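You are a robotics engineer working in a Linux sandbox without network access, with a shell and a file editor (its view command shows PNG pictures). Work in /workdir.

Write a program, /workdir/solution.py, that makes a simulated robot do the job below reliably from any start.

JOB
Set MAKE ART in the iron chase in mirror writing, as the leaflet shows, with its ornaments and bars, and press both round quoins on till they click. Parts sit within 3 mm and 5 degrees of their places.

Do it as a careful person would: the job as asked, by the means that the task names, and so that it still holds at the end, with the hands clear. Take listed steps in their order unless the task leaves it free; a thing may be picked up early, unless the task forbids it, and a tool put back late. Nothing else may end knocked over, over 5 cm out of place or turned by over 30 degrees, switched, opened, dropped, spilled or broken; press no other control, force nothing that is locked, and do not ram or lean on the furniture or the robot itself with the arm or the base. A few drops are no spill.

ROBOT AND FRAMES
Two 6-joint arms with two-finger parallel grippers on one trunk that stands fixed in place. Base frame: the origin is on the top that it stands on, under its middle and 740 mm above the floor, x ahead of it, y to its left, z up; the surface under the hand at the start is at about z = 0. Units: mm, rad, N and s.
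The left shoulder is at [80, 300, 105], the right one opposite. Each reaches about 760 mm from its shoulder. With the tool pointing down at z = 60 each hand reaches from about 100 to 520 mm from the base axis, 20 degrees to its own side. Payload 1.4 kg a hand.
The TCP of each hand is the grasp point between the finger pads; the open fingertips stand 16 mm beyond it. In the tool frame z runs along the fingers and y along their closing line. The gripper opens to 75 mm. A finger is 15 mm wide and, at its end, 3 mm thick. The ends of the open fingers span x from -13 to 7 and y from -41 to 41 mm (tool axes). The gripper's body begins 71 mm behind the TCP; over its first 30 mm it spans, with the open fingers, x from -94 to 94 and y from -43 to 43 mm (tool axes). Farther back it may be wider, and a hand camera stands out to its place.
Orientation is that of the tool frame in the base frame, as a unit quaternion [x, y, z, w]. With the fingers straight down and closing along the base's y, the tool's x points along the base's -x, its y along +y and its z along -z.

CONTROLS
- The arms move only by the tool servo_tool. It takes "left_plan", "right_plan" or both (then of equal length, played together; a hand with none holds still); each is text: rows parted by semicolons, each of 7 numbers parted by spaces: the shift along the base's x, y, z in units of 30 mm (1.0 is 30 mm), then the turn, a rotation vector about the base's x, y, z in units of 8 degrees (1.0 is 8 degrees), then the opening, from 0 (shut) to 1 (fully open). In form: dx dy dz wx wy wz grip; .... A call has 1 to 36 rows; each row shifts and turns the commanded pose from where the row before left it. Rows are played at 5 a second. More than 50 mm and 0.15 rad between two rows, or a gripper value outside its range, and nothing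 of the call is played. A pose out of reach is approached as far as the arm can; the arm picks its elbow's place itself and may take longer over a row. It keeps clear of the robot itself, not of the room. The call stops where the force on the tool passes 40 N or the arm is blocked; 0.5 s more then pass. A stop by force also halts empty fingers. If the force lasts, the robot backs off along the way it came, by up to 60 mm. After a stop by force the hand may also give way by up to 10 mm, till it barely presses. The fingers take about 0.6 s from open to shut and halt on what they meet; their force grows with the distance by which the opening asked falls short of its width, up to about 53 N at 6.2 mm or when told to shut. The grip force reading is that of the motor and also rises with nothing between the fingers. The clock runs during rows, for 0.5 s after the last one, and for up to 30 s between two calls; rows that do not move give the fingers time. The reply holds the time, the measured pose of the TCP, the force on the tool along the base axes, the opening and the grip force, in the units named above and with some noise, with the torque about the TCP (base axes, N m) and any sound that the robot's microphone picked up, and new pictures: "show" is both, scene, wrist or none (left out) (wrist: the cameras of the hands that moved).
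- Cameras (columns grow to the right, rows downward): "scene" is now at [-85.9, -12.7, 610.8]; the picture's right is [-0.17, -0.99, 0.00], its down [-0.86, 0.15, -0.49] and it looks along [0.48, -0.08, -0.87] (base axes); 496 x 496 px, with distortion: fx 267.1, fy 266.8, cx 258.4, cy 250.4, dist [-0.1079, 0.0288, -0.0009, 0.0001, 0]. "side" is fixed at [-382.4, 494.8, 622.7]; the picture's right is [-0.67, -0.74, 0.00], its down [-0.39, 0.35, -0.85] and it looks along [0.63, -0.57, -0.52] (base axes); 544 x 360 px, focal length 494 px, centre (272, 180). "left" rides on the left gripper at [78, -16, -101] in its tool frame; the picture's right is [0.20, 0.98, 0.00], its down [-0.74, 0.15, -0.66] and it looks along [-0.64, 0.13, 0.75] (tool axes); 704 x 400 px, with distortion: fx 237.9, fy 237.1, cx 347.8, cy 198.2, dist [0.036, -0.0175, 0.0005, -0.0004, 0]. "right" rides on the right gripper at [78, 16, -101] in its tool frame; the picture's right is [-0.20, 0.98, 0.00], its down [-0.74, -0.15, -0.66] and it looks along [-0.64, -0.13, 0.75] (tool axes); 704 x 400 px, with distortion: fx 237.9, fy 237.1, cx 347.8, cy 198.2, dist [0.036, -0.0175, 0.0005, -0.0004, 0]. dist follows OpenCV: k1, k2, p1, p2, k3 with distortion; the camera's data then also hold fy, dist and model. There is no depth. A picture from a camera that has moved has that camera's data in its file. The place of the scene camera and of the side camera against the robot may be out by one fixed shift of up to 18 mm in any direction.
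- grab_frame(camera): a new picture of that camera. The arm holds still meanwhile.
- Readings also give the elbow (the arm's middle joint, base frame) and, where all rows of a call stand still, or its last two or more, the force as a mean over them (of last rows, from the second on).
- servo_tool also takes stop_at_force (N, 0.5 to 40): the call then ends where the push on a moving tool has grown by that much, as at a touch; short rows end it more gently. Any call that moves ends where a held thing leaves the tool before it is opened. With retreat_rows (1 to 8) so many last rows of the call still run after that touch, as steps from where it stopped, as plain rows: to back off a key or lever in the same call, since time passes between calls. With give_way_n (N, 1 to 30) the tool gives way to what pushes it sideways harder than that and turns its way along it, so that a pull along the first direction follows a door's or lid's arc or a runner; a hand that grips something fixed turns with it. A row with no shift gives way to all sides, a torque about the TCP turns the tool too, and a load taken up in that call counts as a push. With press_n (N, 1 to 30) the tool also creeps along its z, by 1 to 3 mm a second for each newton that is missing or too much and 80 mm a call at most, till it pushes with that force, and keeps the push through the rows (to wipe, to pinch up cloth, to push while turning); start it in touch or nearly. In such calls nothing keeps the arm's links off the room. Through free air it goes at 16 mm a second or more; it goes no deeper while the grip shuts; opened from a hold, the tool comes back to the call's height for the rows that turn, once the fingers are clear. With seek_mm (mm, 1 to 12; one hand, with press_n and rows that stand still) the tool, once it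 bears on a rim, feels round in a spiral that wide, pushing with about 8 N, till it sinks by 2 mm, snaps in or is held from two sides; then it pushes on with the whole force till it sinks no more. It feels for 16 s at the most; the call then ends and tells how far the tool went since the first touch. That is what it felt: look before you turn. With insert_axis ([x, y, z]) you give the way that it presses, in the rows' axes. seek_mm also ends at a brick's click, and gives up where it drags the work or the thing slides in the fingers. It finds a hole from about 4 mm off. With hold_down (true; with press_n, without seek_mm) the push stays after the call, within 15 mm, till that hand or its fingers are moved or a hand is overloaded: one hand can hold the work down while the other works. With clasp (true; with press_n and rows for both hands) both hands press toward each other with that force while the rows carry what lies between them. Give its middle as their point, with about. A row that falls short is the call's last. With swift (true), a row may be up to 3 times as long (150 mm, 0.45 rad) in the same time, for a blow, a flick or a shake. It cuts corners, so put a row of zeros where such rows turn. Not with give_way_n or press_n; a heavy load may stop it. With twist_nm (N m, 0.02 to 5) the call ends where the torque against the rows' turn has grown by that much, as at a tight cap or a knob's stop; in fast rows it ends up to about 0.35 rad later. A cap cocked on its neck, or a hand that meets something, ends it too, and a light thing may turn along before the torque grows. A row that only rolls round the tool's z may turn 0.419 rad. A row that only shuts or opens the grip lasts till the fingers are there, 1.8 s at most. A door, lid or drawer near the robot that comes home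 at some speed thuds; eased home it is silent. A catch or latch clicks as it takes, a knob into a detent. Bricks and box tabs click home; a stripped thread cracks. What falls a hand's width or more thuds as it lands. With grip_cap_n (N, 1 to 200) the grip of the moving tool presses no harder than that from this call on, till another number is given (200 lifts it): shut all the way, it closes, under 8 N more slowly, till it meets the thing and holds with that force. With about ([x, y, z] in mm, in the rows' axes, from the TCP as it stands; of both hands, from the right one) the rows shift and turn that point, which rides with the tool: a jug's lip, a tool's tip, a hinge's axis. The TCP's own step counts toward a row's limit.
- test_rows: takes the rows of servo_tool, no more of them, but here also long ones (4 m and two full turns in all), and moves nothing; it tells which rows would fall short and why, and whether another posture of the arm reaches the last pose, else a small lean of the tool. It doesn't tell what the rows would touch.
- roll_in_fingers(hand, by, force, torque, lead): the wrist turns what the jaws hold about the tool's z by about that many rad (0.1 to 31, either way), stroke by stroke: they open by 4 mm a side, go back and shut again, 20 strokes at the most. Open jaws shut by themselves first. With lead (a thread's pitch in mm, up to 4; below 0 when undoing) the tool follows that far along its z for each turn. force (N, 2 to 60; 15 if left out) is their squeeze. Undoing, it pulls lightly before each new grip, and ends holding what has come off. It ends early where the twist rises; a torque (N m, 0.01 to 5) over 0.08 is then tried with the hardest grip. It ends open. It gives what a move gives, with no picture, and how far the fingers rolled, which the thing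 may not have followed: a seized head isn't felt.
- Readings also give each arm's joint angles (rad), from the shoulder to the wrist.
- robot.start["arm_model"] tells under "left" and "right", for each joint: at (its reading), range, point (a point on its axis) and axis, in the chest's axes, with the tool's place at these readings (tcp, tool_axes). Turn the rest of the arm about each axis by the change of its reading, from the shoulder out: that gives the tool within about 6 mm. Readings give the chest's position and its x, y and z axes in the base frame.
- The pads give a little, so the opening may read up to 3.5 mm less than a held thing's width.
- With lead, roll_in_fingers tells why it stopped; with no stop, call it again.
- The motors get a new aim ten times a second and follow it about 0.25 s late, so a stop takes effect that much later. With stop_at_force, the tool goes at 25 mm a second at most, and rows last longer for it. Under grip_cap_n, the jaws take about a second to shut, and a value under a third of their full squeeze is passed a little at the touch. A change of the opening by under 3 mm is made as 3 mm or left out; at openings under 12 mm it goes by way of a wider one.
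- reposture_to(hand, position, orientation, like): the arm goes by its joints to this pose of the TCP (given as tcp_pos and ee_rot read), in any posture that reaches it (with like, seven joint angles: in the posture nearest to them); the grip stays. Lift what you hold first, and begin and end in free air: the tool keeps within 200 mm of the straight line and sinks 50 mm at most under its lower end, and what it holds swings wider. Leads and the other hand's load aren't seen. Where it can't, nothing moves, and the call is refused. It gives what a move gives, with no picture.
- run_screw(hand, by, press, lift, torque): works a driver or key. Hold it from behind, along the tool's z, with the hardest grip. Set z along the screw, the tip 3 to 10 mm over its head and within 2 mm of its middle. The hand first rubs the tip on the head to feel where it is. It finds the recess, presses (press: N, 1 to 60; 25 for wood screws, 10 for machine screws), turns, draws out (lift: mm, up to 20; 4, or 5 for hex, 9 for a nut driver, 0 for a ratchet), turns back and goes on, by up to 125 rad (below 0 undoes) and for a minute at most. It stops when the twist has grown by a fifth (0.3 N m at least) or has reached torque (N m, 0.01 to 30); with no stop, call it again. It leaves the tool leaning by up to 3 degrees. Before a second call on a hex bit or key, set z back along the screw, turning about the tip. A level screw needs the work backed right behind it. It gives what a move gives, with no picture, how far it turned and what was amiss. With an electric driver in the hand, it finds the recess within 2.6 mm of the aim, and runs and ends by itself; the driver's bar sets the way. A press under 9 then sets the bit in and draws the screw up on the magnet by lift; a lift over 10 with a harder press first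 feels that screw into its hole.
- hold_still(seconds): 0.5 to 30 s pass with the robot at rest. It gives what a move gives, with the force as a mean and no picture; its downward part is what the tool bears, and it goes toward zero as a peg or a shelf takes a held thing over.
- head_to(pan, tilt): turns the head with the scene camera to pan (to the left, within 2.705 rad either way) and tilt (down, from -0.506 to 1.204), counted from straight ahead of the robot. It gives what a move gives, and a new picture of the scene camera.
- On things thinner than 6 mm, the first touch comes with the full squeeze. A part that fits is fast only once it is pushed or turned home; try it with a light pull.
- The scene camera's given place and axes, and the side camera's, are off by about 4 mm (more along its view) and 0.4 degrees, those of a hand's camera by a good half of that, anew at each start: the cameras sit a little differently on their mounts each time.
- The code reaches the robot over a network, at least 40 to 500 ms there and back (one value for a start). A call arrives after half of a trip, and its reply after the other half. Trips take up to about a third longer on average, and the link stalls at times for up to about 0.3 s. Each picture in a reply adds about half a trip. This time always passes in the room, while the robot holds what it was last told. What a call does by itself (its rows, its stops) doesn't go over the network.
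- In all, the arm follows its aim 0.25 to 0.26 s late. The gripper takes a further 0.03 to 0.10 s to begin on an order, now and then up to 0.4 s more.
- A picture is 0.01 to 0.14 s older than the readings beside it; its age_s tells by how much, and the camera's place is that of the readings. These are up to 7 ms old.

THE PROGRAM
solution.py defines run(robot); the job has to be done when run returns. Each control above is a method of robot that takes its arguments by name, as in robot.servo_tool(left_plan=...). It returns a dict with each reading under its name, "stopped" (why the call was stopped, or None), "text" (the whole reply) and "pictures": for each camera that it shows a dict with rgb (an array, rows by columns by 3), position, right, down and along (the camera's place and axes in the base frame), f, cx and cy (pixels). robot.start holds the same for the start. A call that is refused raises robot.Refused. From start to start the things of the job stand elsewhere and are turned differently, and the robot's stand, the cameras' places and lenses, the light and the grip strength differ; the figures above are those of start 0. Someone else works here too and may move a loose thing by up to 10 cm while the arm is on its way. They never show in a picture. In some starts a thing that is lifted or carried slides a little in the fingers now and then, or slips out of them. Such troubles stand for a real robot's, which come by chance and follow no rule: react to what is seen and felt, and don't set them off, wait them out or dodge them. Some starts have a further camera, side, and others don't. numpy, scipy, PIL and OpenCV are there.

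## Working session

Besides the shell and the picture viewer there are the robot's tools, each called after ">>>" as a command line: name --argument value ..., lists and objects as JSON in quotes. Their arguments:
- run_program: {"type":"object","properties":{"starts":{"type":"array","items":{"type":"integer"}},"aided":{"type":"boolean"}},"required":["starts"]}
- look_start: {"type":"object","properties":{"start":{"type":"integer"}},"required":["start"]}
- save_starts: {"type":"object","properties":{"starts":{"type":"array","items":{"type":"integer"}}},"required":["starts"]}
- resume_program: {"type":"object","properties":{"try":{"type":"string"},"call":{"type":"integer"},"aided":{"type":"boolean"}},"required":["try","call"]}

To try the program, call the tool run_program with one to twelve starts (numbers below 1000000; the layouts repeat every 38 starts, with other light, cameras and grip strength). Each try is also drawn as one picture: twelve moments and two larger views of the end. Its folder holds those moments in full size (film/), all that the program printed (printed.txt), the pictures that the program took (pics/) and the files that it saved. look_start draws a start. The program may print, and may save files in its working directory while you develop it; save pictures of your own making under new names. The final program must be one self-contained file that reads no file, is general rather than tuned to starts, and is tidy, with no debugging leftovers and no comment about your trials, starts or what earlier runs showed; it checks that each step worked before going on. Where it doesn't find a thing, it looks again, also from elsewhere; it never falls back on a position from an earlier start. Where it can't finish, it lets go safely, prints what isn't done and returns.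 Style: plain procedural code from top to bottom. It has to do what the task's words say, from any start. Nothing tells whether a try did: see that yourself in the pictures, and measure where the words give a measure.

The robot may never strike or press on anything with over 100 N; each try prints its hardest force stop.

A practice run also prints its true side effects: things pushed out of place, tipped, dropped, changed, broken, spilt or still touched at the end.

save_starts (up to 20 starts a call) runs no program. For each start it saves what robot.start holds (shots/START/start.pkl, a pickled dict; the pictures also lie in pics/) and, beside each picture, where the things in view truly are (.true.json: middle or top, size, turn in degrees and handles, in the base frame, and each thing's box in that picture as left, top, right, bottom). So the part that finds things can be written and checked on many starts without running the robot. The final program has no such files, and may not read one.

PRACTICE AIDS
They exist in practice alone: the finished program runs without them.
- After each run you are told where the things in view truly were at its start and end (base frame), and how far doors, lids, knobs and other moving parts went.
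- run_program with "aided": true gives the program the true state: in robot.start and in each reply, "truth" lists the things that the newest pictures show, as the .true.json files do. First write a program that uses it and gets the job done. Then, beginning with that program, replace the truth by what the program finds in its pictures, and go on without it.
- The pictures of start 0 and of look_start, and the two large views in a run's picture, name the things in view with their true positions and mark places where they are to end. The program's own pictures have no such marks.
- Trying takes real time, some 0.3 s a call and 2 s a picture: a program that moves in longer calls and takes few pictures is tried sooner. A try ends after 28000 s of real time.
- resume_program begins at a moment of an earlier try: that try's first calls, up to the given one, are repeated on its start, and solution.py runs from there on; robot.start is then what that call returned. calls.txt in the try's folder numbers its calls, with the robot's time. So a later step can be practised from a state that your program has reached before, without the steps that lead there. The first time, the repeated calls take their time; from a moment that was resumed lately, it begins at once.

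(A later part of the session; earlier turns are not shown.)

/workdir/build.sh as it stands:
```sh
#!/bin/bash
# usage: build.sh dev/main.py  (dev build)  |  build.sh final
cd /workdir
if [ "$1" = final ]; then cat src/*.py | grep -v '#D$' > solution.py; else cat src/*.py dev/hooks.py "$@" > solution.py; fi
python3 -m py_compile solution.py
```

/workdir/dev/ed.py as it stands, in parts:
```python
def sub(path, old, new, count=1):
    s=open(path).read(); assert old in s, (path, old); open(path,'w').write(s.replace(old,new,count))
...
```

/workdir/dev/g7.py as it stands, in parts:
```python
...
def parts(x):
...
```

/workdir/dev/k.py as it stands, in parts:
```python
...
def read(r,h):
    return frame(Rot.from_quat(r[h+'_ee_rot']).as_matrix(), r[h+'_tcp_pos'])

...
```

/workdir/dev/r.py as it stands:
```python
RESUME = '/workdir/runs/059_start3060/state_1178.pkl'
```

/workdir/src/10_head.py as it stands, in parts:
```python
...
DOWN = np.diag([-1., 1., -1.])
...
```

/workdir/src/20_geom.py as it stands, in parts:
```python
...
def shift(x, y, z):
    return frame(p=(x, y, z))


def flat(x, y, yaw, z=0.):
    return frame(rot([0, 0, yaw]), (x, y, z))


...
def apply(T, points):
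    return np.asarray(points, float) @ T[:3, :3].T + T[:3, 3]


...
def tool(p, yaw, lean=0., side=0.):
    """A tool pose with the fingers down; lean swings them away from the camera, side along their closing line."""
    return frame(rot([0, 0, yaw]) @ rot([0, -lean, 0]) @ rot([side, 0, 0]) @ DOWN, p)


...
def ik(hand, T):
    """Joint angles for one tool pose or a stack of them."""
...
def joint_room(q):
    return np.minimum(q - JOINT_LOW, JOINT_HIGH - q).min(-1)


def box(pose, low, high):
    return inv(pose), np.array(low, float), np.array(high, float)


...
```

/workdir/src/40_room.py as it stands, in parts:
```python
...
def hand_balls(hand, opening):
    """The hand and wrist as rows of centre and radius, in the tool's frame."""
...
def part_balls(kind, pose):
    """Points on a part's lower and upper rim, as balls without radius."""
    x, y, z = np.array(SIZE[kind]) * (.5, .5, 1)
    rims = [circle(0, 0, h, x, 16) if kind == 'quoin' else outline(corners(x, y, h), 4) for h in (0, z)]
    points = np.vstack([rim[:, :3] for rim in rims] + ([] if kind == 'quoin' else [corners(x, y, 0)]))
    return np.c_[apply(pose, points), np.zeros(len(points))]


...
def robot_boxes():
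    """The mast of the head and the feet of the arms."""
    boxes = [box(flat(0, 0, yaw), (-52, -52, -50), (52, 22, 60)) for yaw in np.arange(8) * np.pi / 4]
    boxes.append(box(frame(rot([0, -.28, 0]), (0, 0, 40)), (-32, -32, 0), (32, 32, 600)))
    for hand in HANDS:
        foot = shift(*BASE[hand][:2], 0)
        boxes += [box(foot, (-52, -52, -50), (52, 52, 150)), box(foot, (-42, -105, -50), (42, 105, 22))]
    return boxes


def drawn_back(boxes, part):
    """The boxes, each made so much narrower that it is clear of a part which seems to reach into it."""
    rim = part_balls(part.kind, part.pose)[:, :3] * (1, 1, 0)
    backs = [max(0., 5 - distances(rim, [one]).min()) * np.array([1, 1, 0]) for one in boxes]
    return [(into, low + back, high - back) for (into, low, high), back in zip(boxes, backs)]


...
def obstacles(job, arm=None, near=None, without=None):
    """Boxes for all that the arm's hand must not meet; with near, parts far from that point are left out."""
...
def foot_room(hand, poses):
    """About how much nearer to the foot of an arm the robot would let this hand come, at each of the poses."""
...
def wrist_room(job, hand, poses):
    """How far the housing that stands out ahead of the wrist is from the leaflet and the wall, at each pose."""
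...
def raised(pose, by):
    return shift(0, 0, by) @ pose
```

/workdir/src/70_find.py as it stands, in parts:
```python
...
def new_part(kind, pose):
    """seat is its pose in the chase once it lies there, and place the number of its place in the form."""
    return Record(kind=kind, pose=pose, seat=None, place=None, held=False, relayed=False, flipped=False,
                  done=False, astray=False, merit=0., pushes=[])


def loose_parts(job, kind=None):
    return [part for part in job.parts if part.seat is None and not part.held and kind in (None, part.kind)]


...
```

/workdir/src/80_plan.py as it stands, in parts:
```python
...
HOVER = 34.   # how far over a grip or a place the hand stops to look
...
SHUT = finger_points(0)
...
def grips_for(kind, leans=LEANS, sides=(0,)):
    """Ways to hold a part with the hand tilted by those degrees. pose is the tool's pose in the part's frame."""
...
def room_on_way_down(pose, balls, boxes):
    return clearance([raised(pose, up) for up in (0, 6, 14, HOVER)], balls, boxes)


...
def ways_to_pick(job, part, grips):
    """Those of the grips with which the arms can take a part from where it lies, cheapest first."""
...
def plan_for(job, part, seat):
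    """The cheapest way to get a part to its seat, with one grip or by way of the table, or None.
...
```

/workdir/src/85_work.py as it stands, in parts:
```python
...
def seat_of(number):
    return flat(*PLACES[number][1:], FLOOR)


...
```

View /workdir/v/a.png

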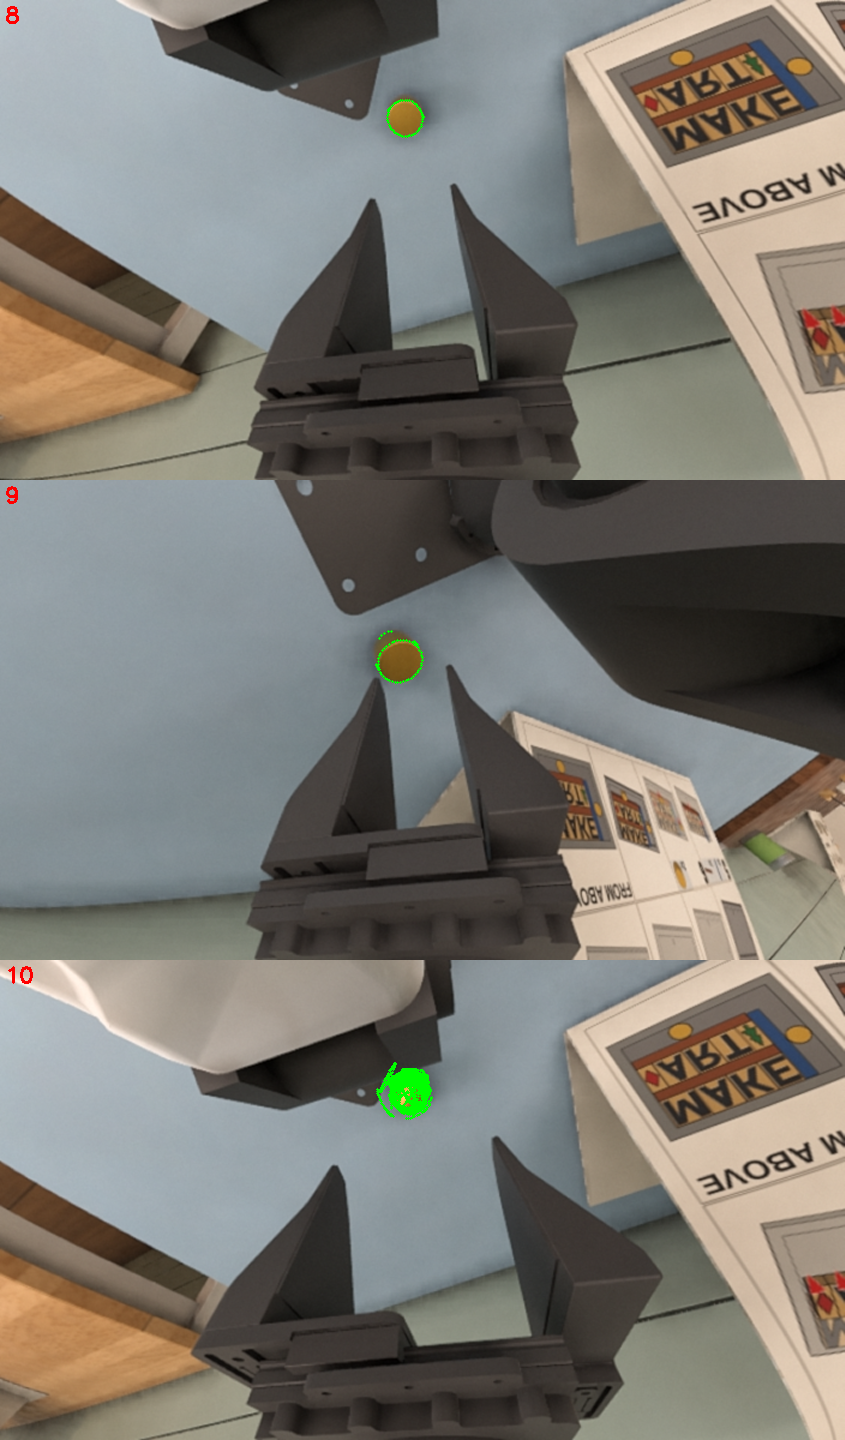

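```bash
cd /workdir && cat > dev/q51.py <<'E'
exec(open('/workdir/dev/lib.py').read())
job=Record(**pickle.load(open('/workdir/runs/060_start3060/state_1178.pkl','rb')))
part=new_part('quoin',flat(103.6,-387.,np.radians(107.28)))
job.parts.append(part)
arm=job.arms['right']
print('belief',job.belief[arm.slots]*1e3)
out=[]
for yaw,lean,side in product(np.arange(32)*2*np.pi/32,np.radians([-38,-30,-20,-10,0,8,16,24,32,40,48]),np.radians([0,-4,4,-9,9,-13,13,-17,17])):
    pose=flat(0,0,yaw)@tool((0,0,0),0,lean,side)@shift(1.5,0,-8)
    pose=raised(pose,8-apply(pose,SHUT)[:,2].min())
    goal=shift(103.6,-387.,0)@pose
    q=ik('right',goal)-job.belief[arm.slots]; qh=ik('right',raised(goal,HOVER))-job.belief[arm.slots]
    room=min(joint_room(q),joint_room(qh)); foot=foot_room('right',goal[None])[0]; wrist=wrist_room(job,'right',[goal])[0]
    if room>0.0 and foot>-30:
        balls=hand_balls('right',32)
        out.append((abs(np.degrees(side)),np.degrees(yaw),np.degrees(lean),np.degrees(side),room,foot,wrist,room_on_way_down(goal,balls,obstacles(job,arm,goal[:3,3],part)),*q))
for o in sorted(out)[:90]: print(np.array(o[1:]))
E
python3 dev/q51.py
```

```text
belief [  6.38   5.03  14.9   50.64 -30.02  35.68]
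[  0.   -38.     0.     0.25   8.22 -63.63 -46.78  -0.45   0.17   0.82  -0.45  -0.24   0.32]
[  0.   -30.     0.     0.29   3.52 -51.1  -22.95  -0.49   0.02   0.88  -0.5   -0.2    0.39]
[  0.   -20.     0.     0.32  -3.21 -31.32  -0.46  -0.55  -0.18   0.94  -0.53  -0.15   0.48]
[  0.   -10.     0.     0.34 -10.56  -4.42  -5.51  -0.65  -0.38   1.    -0.54  -0.07   0.6 ]
[  0.     0.     0.     0.35 -18.1   32.11 -21.9   -0.8   -0.57   1.05  -0.55   0.03   0.75]
[  0.     8.     0.     0.34 -23.95  64.66 -29.    -0.96  -0.7    1.07  -0.53   0.14   0.92]
[  0.    16.     0.     0.31 -29.34  98.82 -29.    -1.18  -0.78   1.09  -0.49   0.29   1.12]
[ 11.25 -38.     0.     0.27  -1.56 -85.27 -31.19  -0.32   0.13   0.88  -0.48  -0.28   0.38]
[ 11.25 -30.     0.     0.3   -5.72 -70.82 -14.16  -0.37  -0.03   0.93  -0.51  -0.24   0.46]
[ 11.25 -20.     0.     0.32 -11.54 -46.35  -3.17  -0.45  -0.24   0.98  -0.53  -0.18   0.58]
[ 11.25 -10.     0.     0.33 -17.67 -10.62 -14.53  -0.57  -0.44   1.03  -0.53  -0.09   0.72]
[ 11.25   0.     0.     0.33 -23.61  28.77 -29.42  -0.75  -0.61   1.06  -0.52   0.03   0.91]
[ 11.25   8.     0.     0.31 -27.88  62.99 -26.83  -0.95  -0.71   1.07  -0.5    0.16   1.1 ]
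[ 22.5  -38.     0.     0.29 -12.07 -65.45 -19.06  -0.19   0.07   0.94  -0.5   -0.31   0.44]
[ 22.5  -30.     0.     0.31 -15.53 -51.41 -10.97  -0.25  -0.1    0.98  -0.52  -0.27   0.54]
[ 22.5  -20.     0.     0.31 -20.18 -33.36  -9.58  -0.35  -0.31   1.02  -0.53  -0.2    0.67]
[ 22.5  -10.     0.     0.32 -24.76  -8.7  -24.08  -0.5   -0.5    1.06  -0.52  -0.1    0.84]
[ 22.5    0.     0.     0.31 -28.73  28.18 -28.14  -0.71  -0.65   1.07  -0.5    0.03   1.06]
[ 33.75 -38.     0.     0.3  -23.07 -39.68 -21.34  -0.06   0.     1.    -0.52  -0.35   0.5 ]
[ 33.75 -30.     0.     0.31 -25.66 -28.48 -12.74  -0.13  -0.17   1.04  -0.53  -0.3    0.61]
[ 33.75 -20.     0.     0.3  -28.87 -14.94 -20.75  -0.25  -0.38   1.07  -0.52  -0.23   0.77]
[202.5  -38.     0.     0.3  -20.09 204.24  -9.33  -2.13   0.02   0.99  -0.52   0.4   -0.55]
[202.5  -30.     0.     0.31 -22.93 194.55  -7.53  -2.06  -0.15   1.02  -0.53   0.36  -0.66]
[202.5  -20.     0.     0.31 -26.56 179.81 -10.88  -1.95  -0.36   1.06  -0.52   0.28  -0.81]
[202.5  -10.     0.     0.3  -29.78 162.29 -16.89  -1.78  -0.55   1.08  -0.5    0.17  -1.01]
[213.75 -38.     0.     0.28  -9.19 172.52  -9.2   -2.     0.09   0.92  -0.5    0.37  -0.5 ]
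[213.75 -30.     0.     0.3  -12.85 166.18  -8.36  -1.94  -0.08   0.97  -0.52   0.32  -0.59]
[213.75 -20.     0.     0.32 -17.85 156.84  -6.22  -1.85  -0.29   1.01  -0.53   0.26  -0.72]
[213.75 -10.     0.     0.32 -22.88 145.92  -8.86  -1.71  -0.48   1.05  -0.52   0.16  -0.88]
[213.75   0.     0.     0.31 -27.41 133.76 -17.97  -1.5   -0.63   1.07  -0.51   0.03  -1.09]
[225.   -38.     0.     0.27   1.14 140.5   -6.48  -1.87   0.14   0.86  -0.47   0.33  -0.44]
[225.   -30.     0.     0.3   -3.18 137.54  -6.11  -1.82  -0.02   0.92  -0.51   0.29  -0.51]
[225.   -20.     0.     0.32  -9.27 133.55  -5.93  -1.75  -0.22   0.97  -0.53   0.23  -0.62]
[225.   -10.     0.     0.33 -15.75 129.11  -4.76  -1.63  -0.42   1.02  -0.54   0.15  -0.76]
[225.     0.     0.     0.34 -22.16 124.21 -11.52  -1.46  -0.6    1.06  -0.53   0.03  -0.94]
[225.     8.     0.     0.32 -26.89 111.18 -20.91  -1.28  -0.7    1.07  -0.51  -0.09  -1.12]
[236.25 -38.     0.     0.25  10.7  109.2   -4.62  -1.75   0.19   0.81  -0.45   0.28  -0.37]
[236.25 -30.     0.     0.29   5.88 109.54  -4.2   -1.71   0.03   0.87  -0.49   0.25  -0.44]
[236.25 -20.     0.     0.32  -1.07 110.72  -3.93  -1.65  -0.17   0.93  -0.53   0.2   -0.53]
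[236.25 -10.     0.     0.34  -8.69 112.49  -3.5   -1.55  -0.37   0.99  -0.55   0.13  -0.64]
[236.25   0.     0.     0.35 -16.6  114.6   -4.04  -1.42  -0.56   1.04  -0.55   0.03  -0.79]
[236.25   8.     0.     0.35 -22.8  108.84 -15.09  -1.26  -0.7    1.07  -0.53  -0.08  -0.94]
[236.25  16.     0.     0.32 -28.63  80.92 -26.02  -1.05  -0.79   1.09  -0.5   -0.22  -1.14]
[247.5  -38.     0.     0.23  19.35  79.63  -3.61  -1.62   0.22   0.77  -0.42   0.24  -0.31]
[247.5  -30.     0.     0.28  14.14  83.08  -3.48  -1.6    0.07   0.83  -0.48   0.21  -0.36]
[247.5  -20.     0.     0.32   6.55  89.09  -2.66  -1.55  -0.13   0.9   -0.52   0.17  -0.44]
[247.5  -10.     0.     0.35  -1.94  96.65  -2.56  -1.47  -0.33   0.97  -0.55   0.11  -0.53]
[247.5    0.     0.     0.37 -10.97 105.34  -2.61  -1.36  -0.54   1.03  -0.57   0.03  -0.64]
[247.5    8.     0.     0.37 -18.31 105.76  -8.11  -1.24  -0.69   1.07  -0.56  -0.06  -0.77]
[247.5   16.     0.     0.35 -25.5   83.1  -20.26  -1.05  -0.82   1.1   -0.53  -0.19  -0.93]
[258.75 -38.     0.     0.22  23.6   52.77  -2.44  -1.51   0.25   0.73  -0.41   0.19  -0.25]
[258.75 -30.     0.     0.27  21.47  59.03  -2.39  -1.48   0.1    0.79  -0.46   0.17  -0.29]
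[258.75 -20.     0.     0.31  11.99  69.4   -3.34  -1.45  -0.1    0.87  -0.51   0.14  -0.34]
[258.75 -10.     0.     0.35   2.82  82.17  -2.26  -1.39  -0.3    0.95  -0.55   0.09  -0.41]
[258.75   0.     0.     0.38  -5.48  96.78  -2.19  -1.31  -0.51   1.02  -0.58   0.03  -0.5 ]
[258.75   8.     0.     0.38 -13.61 102.03  -2.43  -1.21  -0.68   1.07  -0.57  -0.04  -0.59]
[258.75  16.     0.     0.34 -21.79  85.47 -13.14  -1.06  -0.84   1.11  -0.55  -0.15  -0.73]
[258.75  24.     0.     0.3  -29.79  69.98 -25.66  -0.85  -0.97   1.15  -0.51  -0.3   -0.92]
[270.   -38.     0.     0.2   23.77  29.5   -2.16  -1.39   0.28   0.7   -0.39   0.15  -0.19]
[270.   -30.     0.     0.26  21.32  38.19  -2.63  -1.37   0.13   0.77  -0.45   0.13  -0.21]
[270.   -20.     0.     0.31   4.4   52.3  -10.4   -1.35  -0.07   0.85  -0.51   0.11  -0.25]
[270.   -10.     0.     0.35  -9.01  69.54 -10.4   -1.31  -0.28   0.93  -0.56   0.08  -0.3 ]
[270.     0.     0.     0.39 -15.92  89.26 -10.4   -1.25  -0.5    1.01  -0.59   0.03  -0.36]
[270.     8.     0.     0.38 -16.    97.79 -10.4   -1.18  -0.68   1.07  -0.59  -0.02  -0.43]
[270.    16.     0.     0.33 -17.69  87.89 -10.4   -1.08  -0.86   1.12  -0.57  -0.1   -0.52]
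[270.    24.     0.     0.29 -26.41  79.82 -20.66  -0.91  -1.03   1.16  -0.54  -0.23  -0.66]
[281.25 -38.     0.     0.2   23.88  10.6   -3.02  -1.27   0.29   0.68  -0.38   0.1   -0.12]
[281.25 -30.     0.     0.25  17.3   21.25  -3.22  -1.26   0.14   0.75  -0.44   0.09  -0.14]
[281.25 -20.     0.     0.31  -2.64  38.37 -18.01  -1.25  -0.06   0.84  -0.51   0.08  -0.16]
[281.25 -10.     0.     0.35 -20.26  59.2  -22.29  -1.23  -0.26   0.92  -0.56   0.06  -0.19]
[281.25  24.     0.     0.28 -28.24  89.86 -33.53  -0.99  -1.07   1.17  -0.56  -0.13  -0.4 ]
[292.5  -38.     0.     0.19  23.93  -3.27  -3.9   -1.16   0.3    0.67  -0.38   0.05  -0.06]
[292.5  -30.     0.     0.25  13.51   8.77  -3.79  -1.15   0.15   0.74  -0.44   0.05  -0.06]
[292.5  -20.     0.     0.3   -8.63  28.06 -22.69  -1.15  -0.05   0.83  -0.5    0.04  -0.07]
[292.5  -10.     0.     0.35 -29.94  51.51 -30.89  -1.14  -0.26   0.92  -0.56   0.04  -0.08]
[303.75 -38.     0.     0.19  23.93 -11.67  -4.92  -1.04   0.3    0.67  -0.38  -0.     0.  ]
[303.75 -30.     0.     0.25  10.11   1.18  -3.82  -1.04   0.15   0.74  -0.44   0.     0.01]
[303.75 -20.     0.     0.3  -13.02  21.73 -22.69  -1.05  -0.05   0.83  -0.5    0.01   0.02]
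[315.   -38.     0.     0.2   23.86 -14.31  -7.32  -0.92   0.29   0.68  -0.38  -0.05   0.07]
[315.   -30.     0.     0.25   7.31  -1.29  -4.46  -0.93   0.14   0.75  -0.44  -0.04   0.09]
[315.   -20.     0.     0.31 -15.29  19.58 -20.78  -0.95  -0.06   0.84  -0.51  -0.02   0.11]
[326.25 -38.     0.     0.21  22.43 -11.1   -2.57  -0.81   0.27   0.71  -0.39  -0.1    0.13]
[326.25 -30.     0.     0.26   5.28   1.45  -4.28  -0.82   0.12   0.77  -0.45  -0.08   0.16]
[326.25 -20.     0.     0.31 -15.09  21.65 -17.1   -0.85  -0.08   0.86  -0.51  -0.06   0.21]
[337.5  -38.     0.     0.22  19.35  -9.37  -9.65  -0.69   0.25   0.74  -0.41  -0.15   0.19]
[337.5  -30.     0.     0.27   4.15  -1.94  -3.27  -0.71   0.1    0.8   -0.46  -0.12   0.24]
[337.5  -20.     0.     0.31 -12.48   9.65 -12.1   -0.75  -0.1    0.88  -0.52  -0.09   0.3 ]
[337.5  -10.     0.     0.35 -24.54  23.76 -20.5   -0.81  -0.31   0.95  -0.55  -0.04   0.37]
[337.5    0.     0.     0.38 -27.93  46.01 -28.21  -0.9   -0.52   1.02  -0.57   0.03   0.47]
[337.5    8.     0.     0.38 -24.16  70.49 -32.97  -1.01  -0.68   1.07  -0.57   0.11   0.57]
```

```bash
cd /workdir && python3 -c "
import cv2,glob
ims=[]
a=cv2.imread('start0/pics/000_side.png'); a=cv2.resize(a,None,fx=2,fy=2,interpolation=cv2.INTER_CUBIC)
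cv2.imwrite('v/a.png',a)
b=cv2.imread('runs/060_start3060/pics/1303_right.png')[0:200,200:520]; cv2.imwrite('v/b.png',cv2.resize(b,None,fx=3.5,fy=3.5,interpolation=cv2.INTER_CUBIC))
"
```

```text
(no output)
```

View /workdir/v/a.png

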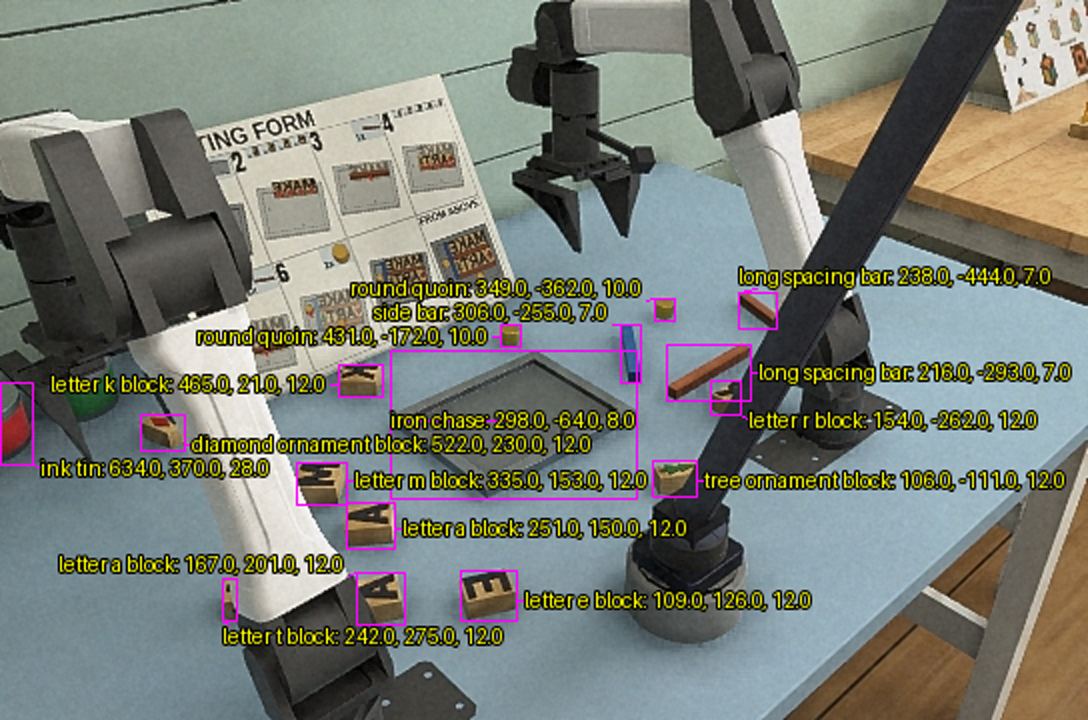

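View /workdir/v/b.png

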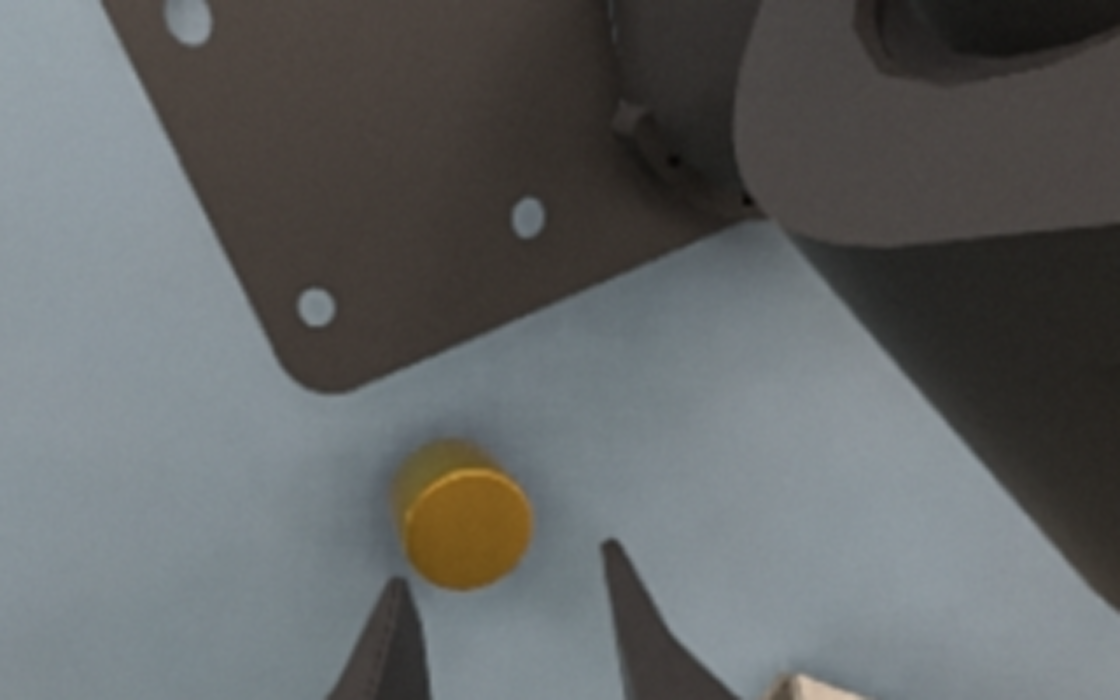

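```bash
cd /workdir && python3 - <<'E'
exec(open('dev/ed.py').read())
sub('src/40_room.py',"box(foot, (-42, -105, -50), (42, 105, 22))]","box(foot, (-42, -105, -50), (42, 105, 3))]")
sub('src/40_room.py','"""The mast of the head and the feet of the arms."""','"""The mast of the head, and the feet of the arms on their thin plates."""')
sub('src/40_room.py',"rim = part_balls(part.kind, part.pose)[:, :3] * (1, 1, 0)\n","rim = part_balls(part.kind, part.pose)[:, :3] * (1, 1, 0) - (0, 0, 25)\n")
E
cat > dev/q52.py <<'E'
exec(open('/workdir/dev/lib.py').read())
job=Record(**pickle.load(open('/workdir/runs/060_start3060/state_1178.pkl','rb')))
for x,y in ((103.6,-387.),(112,-384),(122,-381),(98,-388)):
    part=new_part('quoin',flat(x,y,np.radians(107.28)))
    job.parts.append(part)
    print(x,y)
    for w in ways_to_pick(job,part,grips_for('quoin'))[:8]:
        T=part.pose@w.grip.pose; R=T[:3,:3]@DOWN
        print('  ',w.arm.hand,'yaw %.0f lean %.0f'%(np.degrees(np.arctan2(-R[0,1],R[1,1])),np.degrees(np.arcsin(R[2,0]))),w.opening,round(w.cost,1),T[:3,3],foot_room('right',T[None]))
    p=plan_for(job,part,seat_of(13)); print(p and (p.arm.hand,p.grip.cost,p.opening,p.cost,p.spot))
    job.parts.pop()
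E
python3 dev/q52.py
```

```text
103.6 -387.0
   right yaw -95 lean -30 40 6.8 [ 103.35 -389.69   22.86] [23.21]
   right yaw -118 lean -30 40 8.5 [ 102.34 -389.39   22.86] [10.41]
   right yaw -118 lean -38 46 10.1 [ 101.86 -390.31   23.37] [15.46]
   right yaw -95 lean -38 46 10.1 [ 103.26 -390.73   23.37] [23.7]
   right yaw -118 lean -20 40 10.2 [ 102.98 -388.17   23.72] [3.1]
   right yaw -118 lean -10 40 17.6 [ 103.64 -386.92   24.1 ] [-5.02]
   right yaw -140 lean -38 46 24.2 [ 100.72 -389.4    23.37] [-3.57]
   right yaw -140 lean -30 40 26.9 [ 101.52 -388.73   22.86] [-7.6]
('right', np.float64(6.092348395734172), 40, np.float64(10.61012298426805), array([[ -0.87,  -0.5 ,   0.  , 340.  ],
       [  0.5 ,  -0.87,   0.  ,  50.  ],
       [  0.  ,   0.  ,   1.  ,   0.  ],
       [  0.  ,   0.  ,   0.  ,   1.  ]]))
112 -384
   right yaw -95 lean -30 40 6.7 [ 111.75 -386.69   22.86] [23.39]
   right yaw -95 lean -20 32 6.8 [ 111.88 -385.32   23.72] [12.68]
   right yaw -95 lean -10 35 9.6 [ 112.01 -383.91   24.1 ] [3.02]
   right yaw -118 lean -30 40 9.9 [ 110.74 -386.39   22.86] [7.88]
   right yaw -95 lean -38 46 10.2 [ 111.66 -387.73   23.37] [25.1]
   right yaw -118 lean -38 46 10.8 [ 110.26 -387.31   23.37] [12.73]
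   right yaw -118 lean -20 40 12.3 [ 111.38 -385.17   23.72] [0.91]
   right yaw -95 lean 0 40 15.0 [ 112.14 -382.51   24.  ] [-3.64]
('right', np.float64(2.707710398104076), 32, np.float64(8.39252012923058), None)
122 -381
   right yaw -95 lean -20 40 3.6 [ 121.88 -382.32   23.72] [14.99]
   right yaw -95 lean -10 40 5.6 [ 122.01 -380.91   24.1 ] [6.18]
   right yaw -95 lean -30 40 6.8 [ 121.75 -383.69   22.86] [22.82]
   right yaw -95 lean -38 46 10.7 [ 121.66 -384.73   23.37] [28.18]
   right yaw -118 lean -30 40 10.9 [ 120.74 -383.39   22.86] [6.27]
   right yaw -118 lean -38 46 11.4 [ 120.26 -384.31   23.37] [10.83]
   right yaw -118 lean -20 40 13.6 [ 121.38 -382.17   23.72] [-0.23]
   right yaw -95 lean 0 40 14.6 [ 122.14 -379.51   24.  ] [-3.28]
('right', np.float64(2.707710398104076), 40, np.float64(5.132808447573659), None)
98 -388
   right yaw -95 lean -30 40 6.8 [  97.75 -390.69   22.86] [20.66]
   right yaw -118 lean -30 40 8.0 [  96.74 -390.39   22.86] [11.44]
   right yaw -118 lean -38 46 10.0 [  96.26 -391.31   23.37] [16.61]
   right yaw -95 lean -38 46 10.2 [  97.66 -391.73   23.37] [22.28]
   right yaw -118 lean -20 35 10.8 [  97.38 -389.17   23.72] [3.93]
   right yaw -118 lean -10 40 16.8 [  98.04 -387.92   24.1 ] [-4.45]
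   right yaw -140 lean -38 46 22.0 [  95.12 -390.4    23.37] [-1.85]
   right yaw -140 lean -30 40 24.6 [  95.92 -389.73   22.86] [-6.09]
('right', np.float64(6.092348395734172), 40, np.float64(10.624620344111529), array([[ -0.87,  -0.5 ,   0.  , 340.  ],
       [  0.5 ,  -0.87,   0.  ,  50.  ],
       [  0.  ,   0.  ,   1.  ,   0.  ],
       [  0.  ,   0.  ,   0.  ,   1.  ]]))
```

```bash
cd /workdir && sed -n 130,165p runs/060_start3060/trace.txt | cut -c1-200; cat > dev/q53.py <<'E'
exec(open('/workdir/dev/lib.py').read())
for f in sorted(glob.glob('/workdir/runs/060_start3060/state_*.pkl'))[1:4]:
    job=Record(**pickle.load(open(f,'rb')))
    for part in loose_parts(job):
        print(f[-8:],part.kind,part.pose[:3,3],part.pose[:3,2])
        p=plan_for(job,part,seat_of(13)); print(p and (p.arm.hand,p.grip.cost,p.opening,p.cost,p.spot))
E
python3 dev/q53.py; tail -30 runs/060_start3060/printed.txt | cut -c1-200
```

```text
[1258 1796s]  fit quoin share 0.47 34 d [  0.51  -0.27   0.34  -0.12 -51.42   0.  ] sd [ 0.65  3.13  1.16  6.   41.89  6.04] at [ 100.05 -392.83   13.36] -171.89
[1258 1796s] lie quoin (1.5707963267948966, 0, 0) 0.85510254 0
[1258 1796s]  fit quoin share 0.4 29 d [-3.19 -0.25 -0.03 -0.05 -3.29 -0.03] sd [ 0.85  1.44  0.58  5.97 44.83  6.04] at [ 107.46 -388.83   13.38] -139.13
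[1258 1796s]  fit quoin share 0.51 37 d [ 0.15  2.83 -3.67 -0.08 37.48 -0.  ] sd [ 1.08  3.66  1.14  5.92 30.3   6.04] at [ 107.33 -393.77   16.46] -136.8
[1258 1796s] lie quoin (1.5707963267948966, 0, 0) 0.85510254 0
[1258 1796s]  fit quoin share 0.58 42 d [  0.04  -0.13   0.21  -0.29 -28.91   0.  ] sd [ 0.75  1.41  0.37  5.96 29.97  6.04] at [ 107.57 -386.8    13.51] -110.6
[1258 1796s]  fit quoin share 0.57 41 d [  0.35  -0.95   0.08  -0.32 -27.69   0.01] sd [ 1.17  2.94  0.62  5.98 29.96  6.04] at [ 107.59 -387.14   12.69] -110.53
[1258 1796s] lie quoin (1.5707963267948966, 0, 0) 0.85510254 0.58
[1258 1796s]  fit quoin share 0.52 25 d [ -0.11  -0.05  -1.9   -0.01 -12.82  -0.  ] sd [ 0.86  1.46  0.38  6.02 38.5   6.04] at [ 109.97 -381.46   13.6 ] -79.68
[1258 1796s]  fit quoin share 0.65 31 d [ -1.25  -0.97  -1.79  -0.   -35.79  -0.01] sd [ 1.48  3.56  0.31  6.03 32.67  6.04] at [ 109.63 -380.36   12.68] -80.99
[1258 1796s] lie quoin (1.5707963267948966, 0, 0) 0.85510254 0.65
[1258 1796s]  fit quoin share 0.36 28 d [ -2.42  -0.24  -0.18   0.09 -13.51  -0.01] sd [ 0.72  1.48  0.43  6.01 37.95  6.04] at [ 104.51 -375.56   13.42] -49.72
[1258 1796s]  fit quoin share 0.26 20 d [  0.08  -0.1    0.62  -0.01 -41.41   0.  ] sd [ 1.37  3.6   0.68  6.   44.98  6.04] at [ 105.54 -377.97   13.56] -51.31
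[1258 1796s] lie quoin (1.5707963267948966, 0, 0) 0.85510254 0
[1258 1796s]  fit quoin share 0.57 44 d [ -2.55  -0.28  -1.18  -0.12 142.54  -0.02] sd [ 0.52  1.41  0.6   6.   46.31  6.04] at [  99.86 -372.82   13.39] -10.78
[1258 1796s]  fit quoin share 0.58 45 d [-0.58 -3.16 -0.05 -0.11 97.68  0.  ] sd [ 0.74  2.93  1.09  6.01 53.2   6.04] at [ 101.35 -374.53   10.5 ] -13.35
[1258 1796s] bore 0.10035801
[1258 1796s] lie quoin (1.5707963267948966, 0, 0) 0.85510254 0.57
[1258 1796s]  fit quoin share 0.56 43 d [   1.7    -0.09   -1.39   -0.15 -158.86    0.02] sd [ 0.55  1.43  0.65  6.02 46.79  6.04] at [  98.38 -372.73   13.58] 1.96
[1258 1796s]  fit quoin share 0.49 38 d [   0.85   -1.25   -0.58   -0.08 -114.51    0.01] sd [ 0.75  3.    1.2   6.02 57.09  6.04] at [  97.7  -373.69   12.42] 4.5
[1258 1796s] bore 0.2170968
[1258 1796s] lie quoin (1.5707963267948966, 0, 0) 0.85510254 0.56
[1258 1796s]  fit quoin share 0.36 28 d [ 0.65 -0.29 -2.62  0.15 20.41  0.  ] sd [ 0.71  1.45  0.51  5.95 45.68  6.04] at [  91.33 -374.18   13.38] 42.23
[1258 1796s]  fit quoin share 0.38 29 d [ -0.74  -2.92  -3.11  -0.09 -44.26  -0.01] sd [ 0.74  3.53  1.11  6.   49.27  6.04] at [  89.96 -374.73   10.75] 38.52
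[1258 1796s] lie quoin (1.5707963267948966, 0, 0) 0.85510254 0
[1258 1796s]  fit quoin share 0.58 45 d [ -0.08  -0.42 -10.15  -0.03  23.63  -0.02] sd [ 0.8   1.44  0.36  5.99 37.45  6.04] at [  80.18 -377.44   13.24] 72.41
[1258 1796s]  fit quoin share 0.54 42 d [-0.96 -3.13 -9.76 -0.09 13.31 -0.03] sd [ 1.26  3.26  0.57  6.   39.53  6.04] at [  80.26 -378.4    10.53] 71.82
[1258 1796s] lie quoin (1.5707963267948966, 0, 0) 0.85510254 0.58
[1258 1796s]  fit quoin share 0.55 32 d [-0.6  -1.63 -0.14  0.11  0.1  -0.02] sd [  0.29   0.75   1.4    6.04   6.03 100.02] at [  98.8  -381.91    0.51] -163.05
[1258 1796s]  fit quoin share 0.53 31 d [-0.62 -1.43 -0.84  0.11  0.07 -0.02] sd [  0.3    1.3    2.93   6.04   6.03 100.02] at [  98.88 -382.09   -0.19] -163.05
[1258 1796s] bore 0.16168475
[1258 1796s] lie quoin (0, 0, 0) 0.8 0.55
[1258 1796s] STATE 13 quoin
[1258 1796s] SETBACK found no way to take the quoin
[1259 1799s]   send right [ 100.46 -377.78  130.79] lag [ -4.   2.  -7.   6. -12. -10.] F [0.12, 0.25, -1.5] open 74.8 0.2
[1260 1799s] TEXT test_rows ['every row is in reach']
1258.pkl quoin [ 109.63 -380.36   12.68] [-0.99 -0.16  0.  ]
('right', np.float64(3.0594702166359182), 28, np.float64(16.08328494562948), array([[ -1. ,  -0. ,  -0. , 250. ],
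       [ -0. ,  -0. ,   1. , 100.5],
       [ -0. ,   1. ,   0. ,  13. ],
       [  0. ,   0. ,   0. ,   1. ]]))
1294.pkl quoin [  98.21 -391.18   13.69] [-0.  1.  0.]
('right', np.float64(3.0594702152084006), 40, np.float64(12.396236606049523), array([[ -0.87,   0.  ,  -0.5 , 344.75],
       [ -0.5 ,   0.  ,   0.87,  71.77],
       [  0.  ,   1.  ,   0.  ,  13.  ],
       [  0.  ,   0.  ,   0.  ,   1.  ]]))
1335.pkl quoin [  97.58 -390.92   13.64] [-0.02  1.   -0.  ]
('right', np.float64(3.0594702166433434), 40, np.float64(12.488447378177087), array([[ -0.87,   0.  ,  -0.5 , 344.75],
       [ -0.5 ,   0.  ,   0.87,  71.77],
       [  0.  ,   1.  ,  -0.  ,  13.  ],
       [  0.  ,   0.  ,   0.  ,   1.  ]]))
Trying again: the fingers did not close on the quoin
Trying again: found no way to take the quoin
Trying again: found no way to take the quoin
Trying again: found no way to take the quoin
Trying again: found no way to take the quoin
Trying again: found no way to take the quoin
Trying again: found no way to take the quoin
Trying again: found no way to take the quoin
Trying again: found no way to take the quoin
Trying again: found no way to take the quoin
Trying again: found no way to take the quoin
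Trying again: found no way to take the quoin
Trying again: found no way to take the quoin
Trying again: found no way to take the quoin
Trying again: found no way to take the quoin
Trying again: found no way to take the quoin
Trying again: found no way to take the quoin
Trying again: found no way to take the quoin
Trying again: found no way to take the quoin
Trying again: found no way to take the quoin
Trying again: found no way to take the quoin
Trying again: found no way to take the quoin
Trying again: found no way to take the quoin
Trying again: found no way to take the quoin
Trying again: found no way to take the quoin
Stopped: too many setbacks
Not done: the quoin of place 14
```

```bash
cd /workdir && cat dev/main.py; ./build.sh dev/main.py dev/r.py
```

```text
RESUME = None
def resumed(job):
    return load_job(job.robot, RESUME) if RESUME else job
```

>>> resume_program --try "059_start3060" --call 1178 --aided true

```text
start 3060: the program ran to its end; ended at 6008 s after 2030 calls; force stops 0; side effects: none; picture: runs/061_start3060/film.png
truly, at the start (base frame, mm): iron chase middle [220.0, -63.0, 8.0], turned -133.0 degrees; letter m block middle [440.0, 357.0, 12.0], turned -72.0 degrees; letter a block middle [481.0, 116.0, 12.0], turned -179.0 degrees; letter k block middle [231.0, 214.0, 12.0], turned 62.0 degrees; letter e block middle [111.0, 77.0, 12.0], turned 45.0 degrees; diamond ornament block middle [471.0, 243.0, 12.0], turned -173.0 degrees; letter a block middle [620.0, 66.0, 12.0], turned -98.0 degrees; letter r block middle [380.0, 21.0, 12.0], turned 4.0 degrees; letter t block middle [314.0, 276.0, 12.0], turned -14.0 degrees; tree ornament block middle [372.0, 159.0, 12.0], turned 172.0 degrees; long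 spacing bar middle [214.0, -247.0, 7.0], turned 42.0 degrees; long spacing bar middle [-59.0, -205.0, 7.0], turned -160.0 degrees; side bar middle [313.0, -147.0, 7.0], turned 48.0 degrees; round quoin middle [122.0, -381.0, 10.0], turned 131.0 degrees; round quoin middle [77.0, -144.0, 10.0], turned 8.0 degrees; leaflet middle [432.0, -239.0, 133.0], turned -138.0 degrees
truly, at the end (base frame, mm): iron chase middle [220.0, -63.0, 8.0], turned -133.0 degrees; letter m block middle [208.0, -146.0, 17.0], turned -133.0 degrees; letter a block middle [234.0, -119.0, 17.0], turned -133.0 degrees; letter k block middle [257.0, -95.0, 17.0], turned -133.0 degrees; letter e block middle [277.0, -72.0, 17.0], turned -133.0 degrees; diamond ornament block middle [160.0, -115.0, 17.0], turned -133.0 degrees; letter a block middle [178.0, -96.0, 17.0], turned -133.0 degrees; letter r block middle [201.0, -71.0, 17.0], turned -133.0 degrees; letter t block middle [222.0, -49.0, 17.0], turned -133.0 degrees; tree ornament block middle [239.0, -31.0, 17.0], turned -133.0 degrees; long spacing bar middle [180.0, -52.0, 12.0], turned 46.0 degrees; long spacing bar middle [221.0, -92.0, 12.0], turned -133.0 degrees; side bar middle [268.0, -33.0, 12.0], turned -44.0 degrees; round quoin middle [122.0, -381.0, 10.0], turned 131.0 degrees; round quoin middle [281.0, -17.0, 15.0], turned -10.0 degrees; leaflet middle [432.0, -239.0, 133.0], turned -138.0 degrees
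Trying again: found no way to take the quoin
Trying again: found no way to take the quoin
Trying again: found no way to take the quoin
Trying again: found no way to take the quoin
Trying again: found no way to take the quoin
Trying again: found no way to take the quoin
Trying again: found no way to take the quoin
Trying again: found no way to take the quoin
Trying again: found no way to take the quoin
Trying again: found no way to take the quoin
Trying again: found no way to take the quoin
Trying again: found no way to take the quoin
Trying again: found no way to take the quoin
Trying again: found no way to take the quoin
Trying again: found no way to take the quoin
Trying again: found no way to take the quoin
Trying again: found no way to take the quoin
Trying again: found no way to take the quoin
Trying again: found no way to take the quoin
Trying again: found no way to take the quoin
Trying again: found no way to take the quoin
Trying again: found no way to take the quoin
Trying again: found no way to take the quoin
Trying again: found no way to take the quoin
Trying again: found no way to take the quoin
Stopped: too many setbacks
Not done: the quoin of place 14
```

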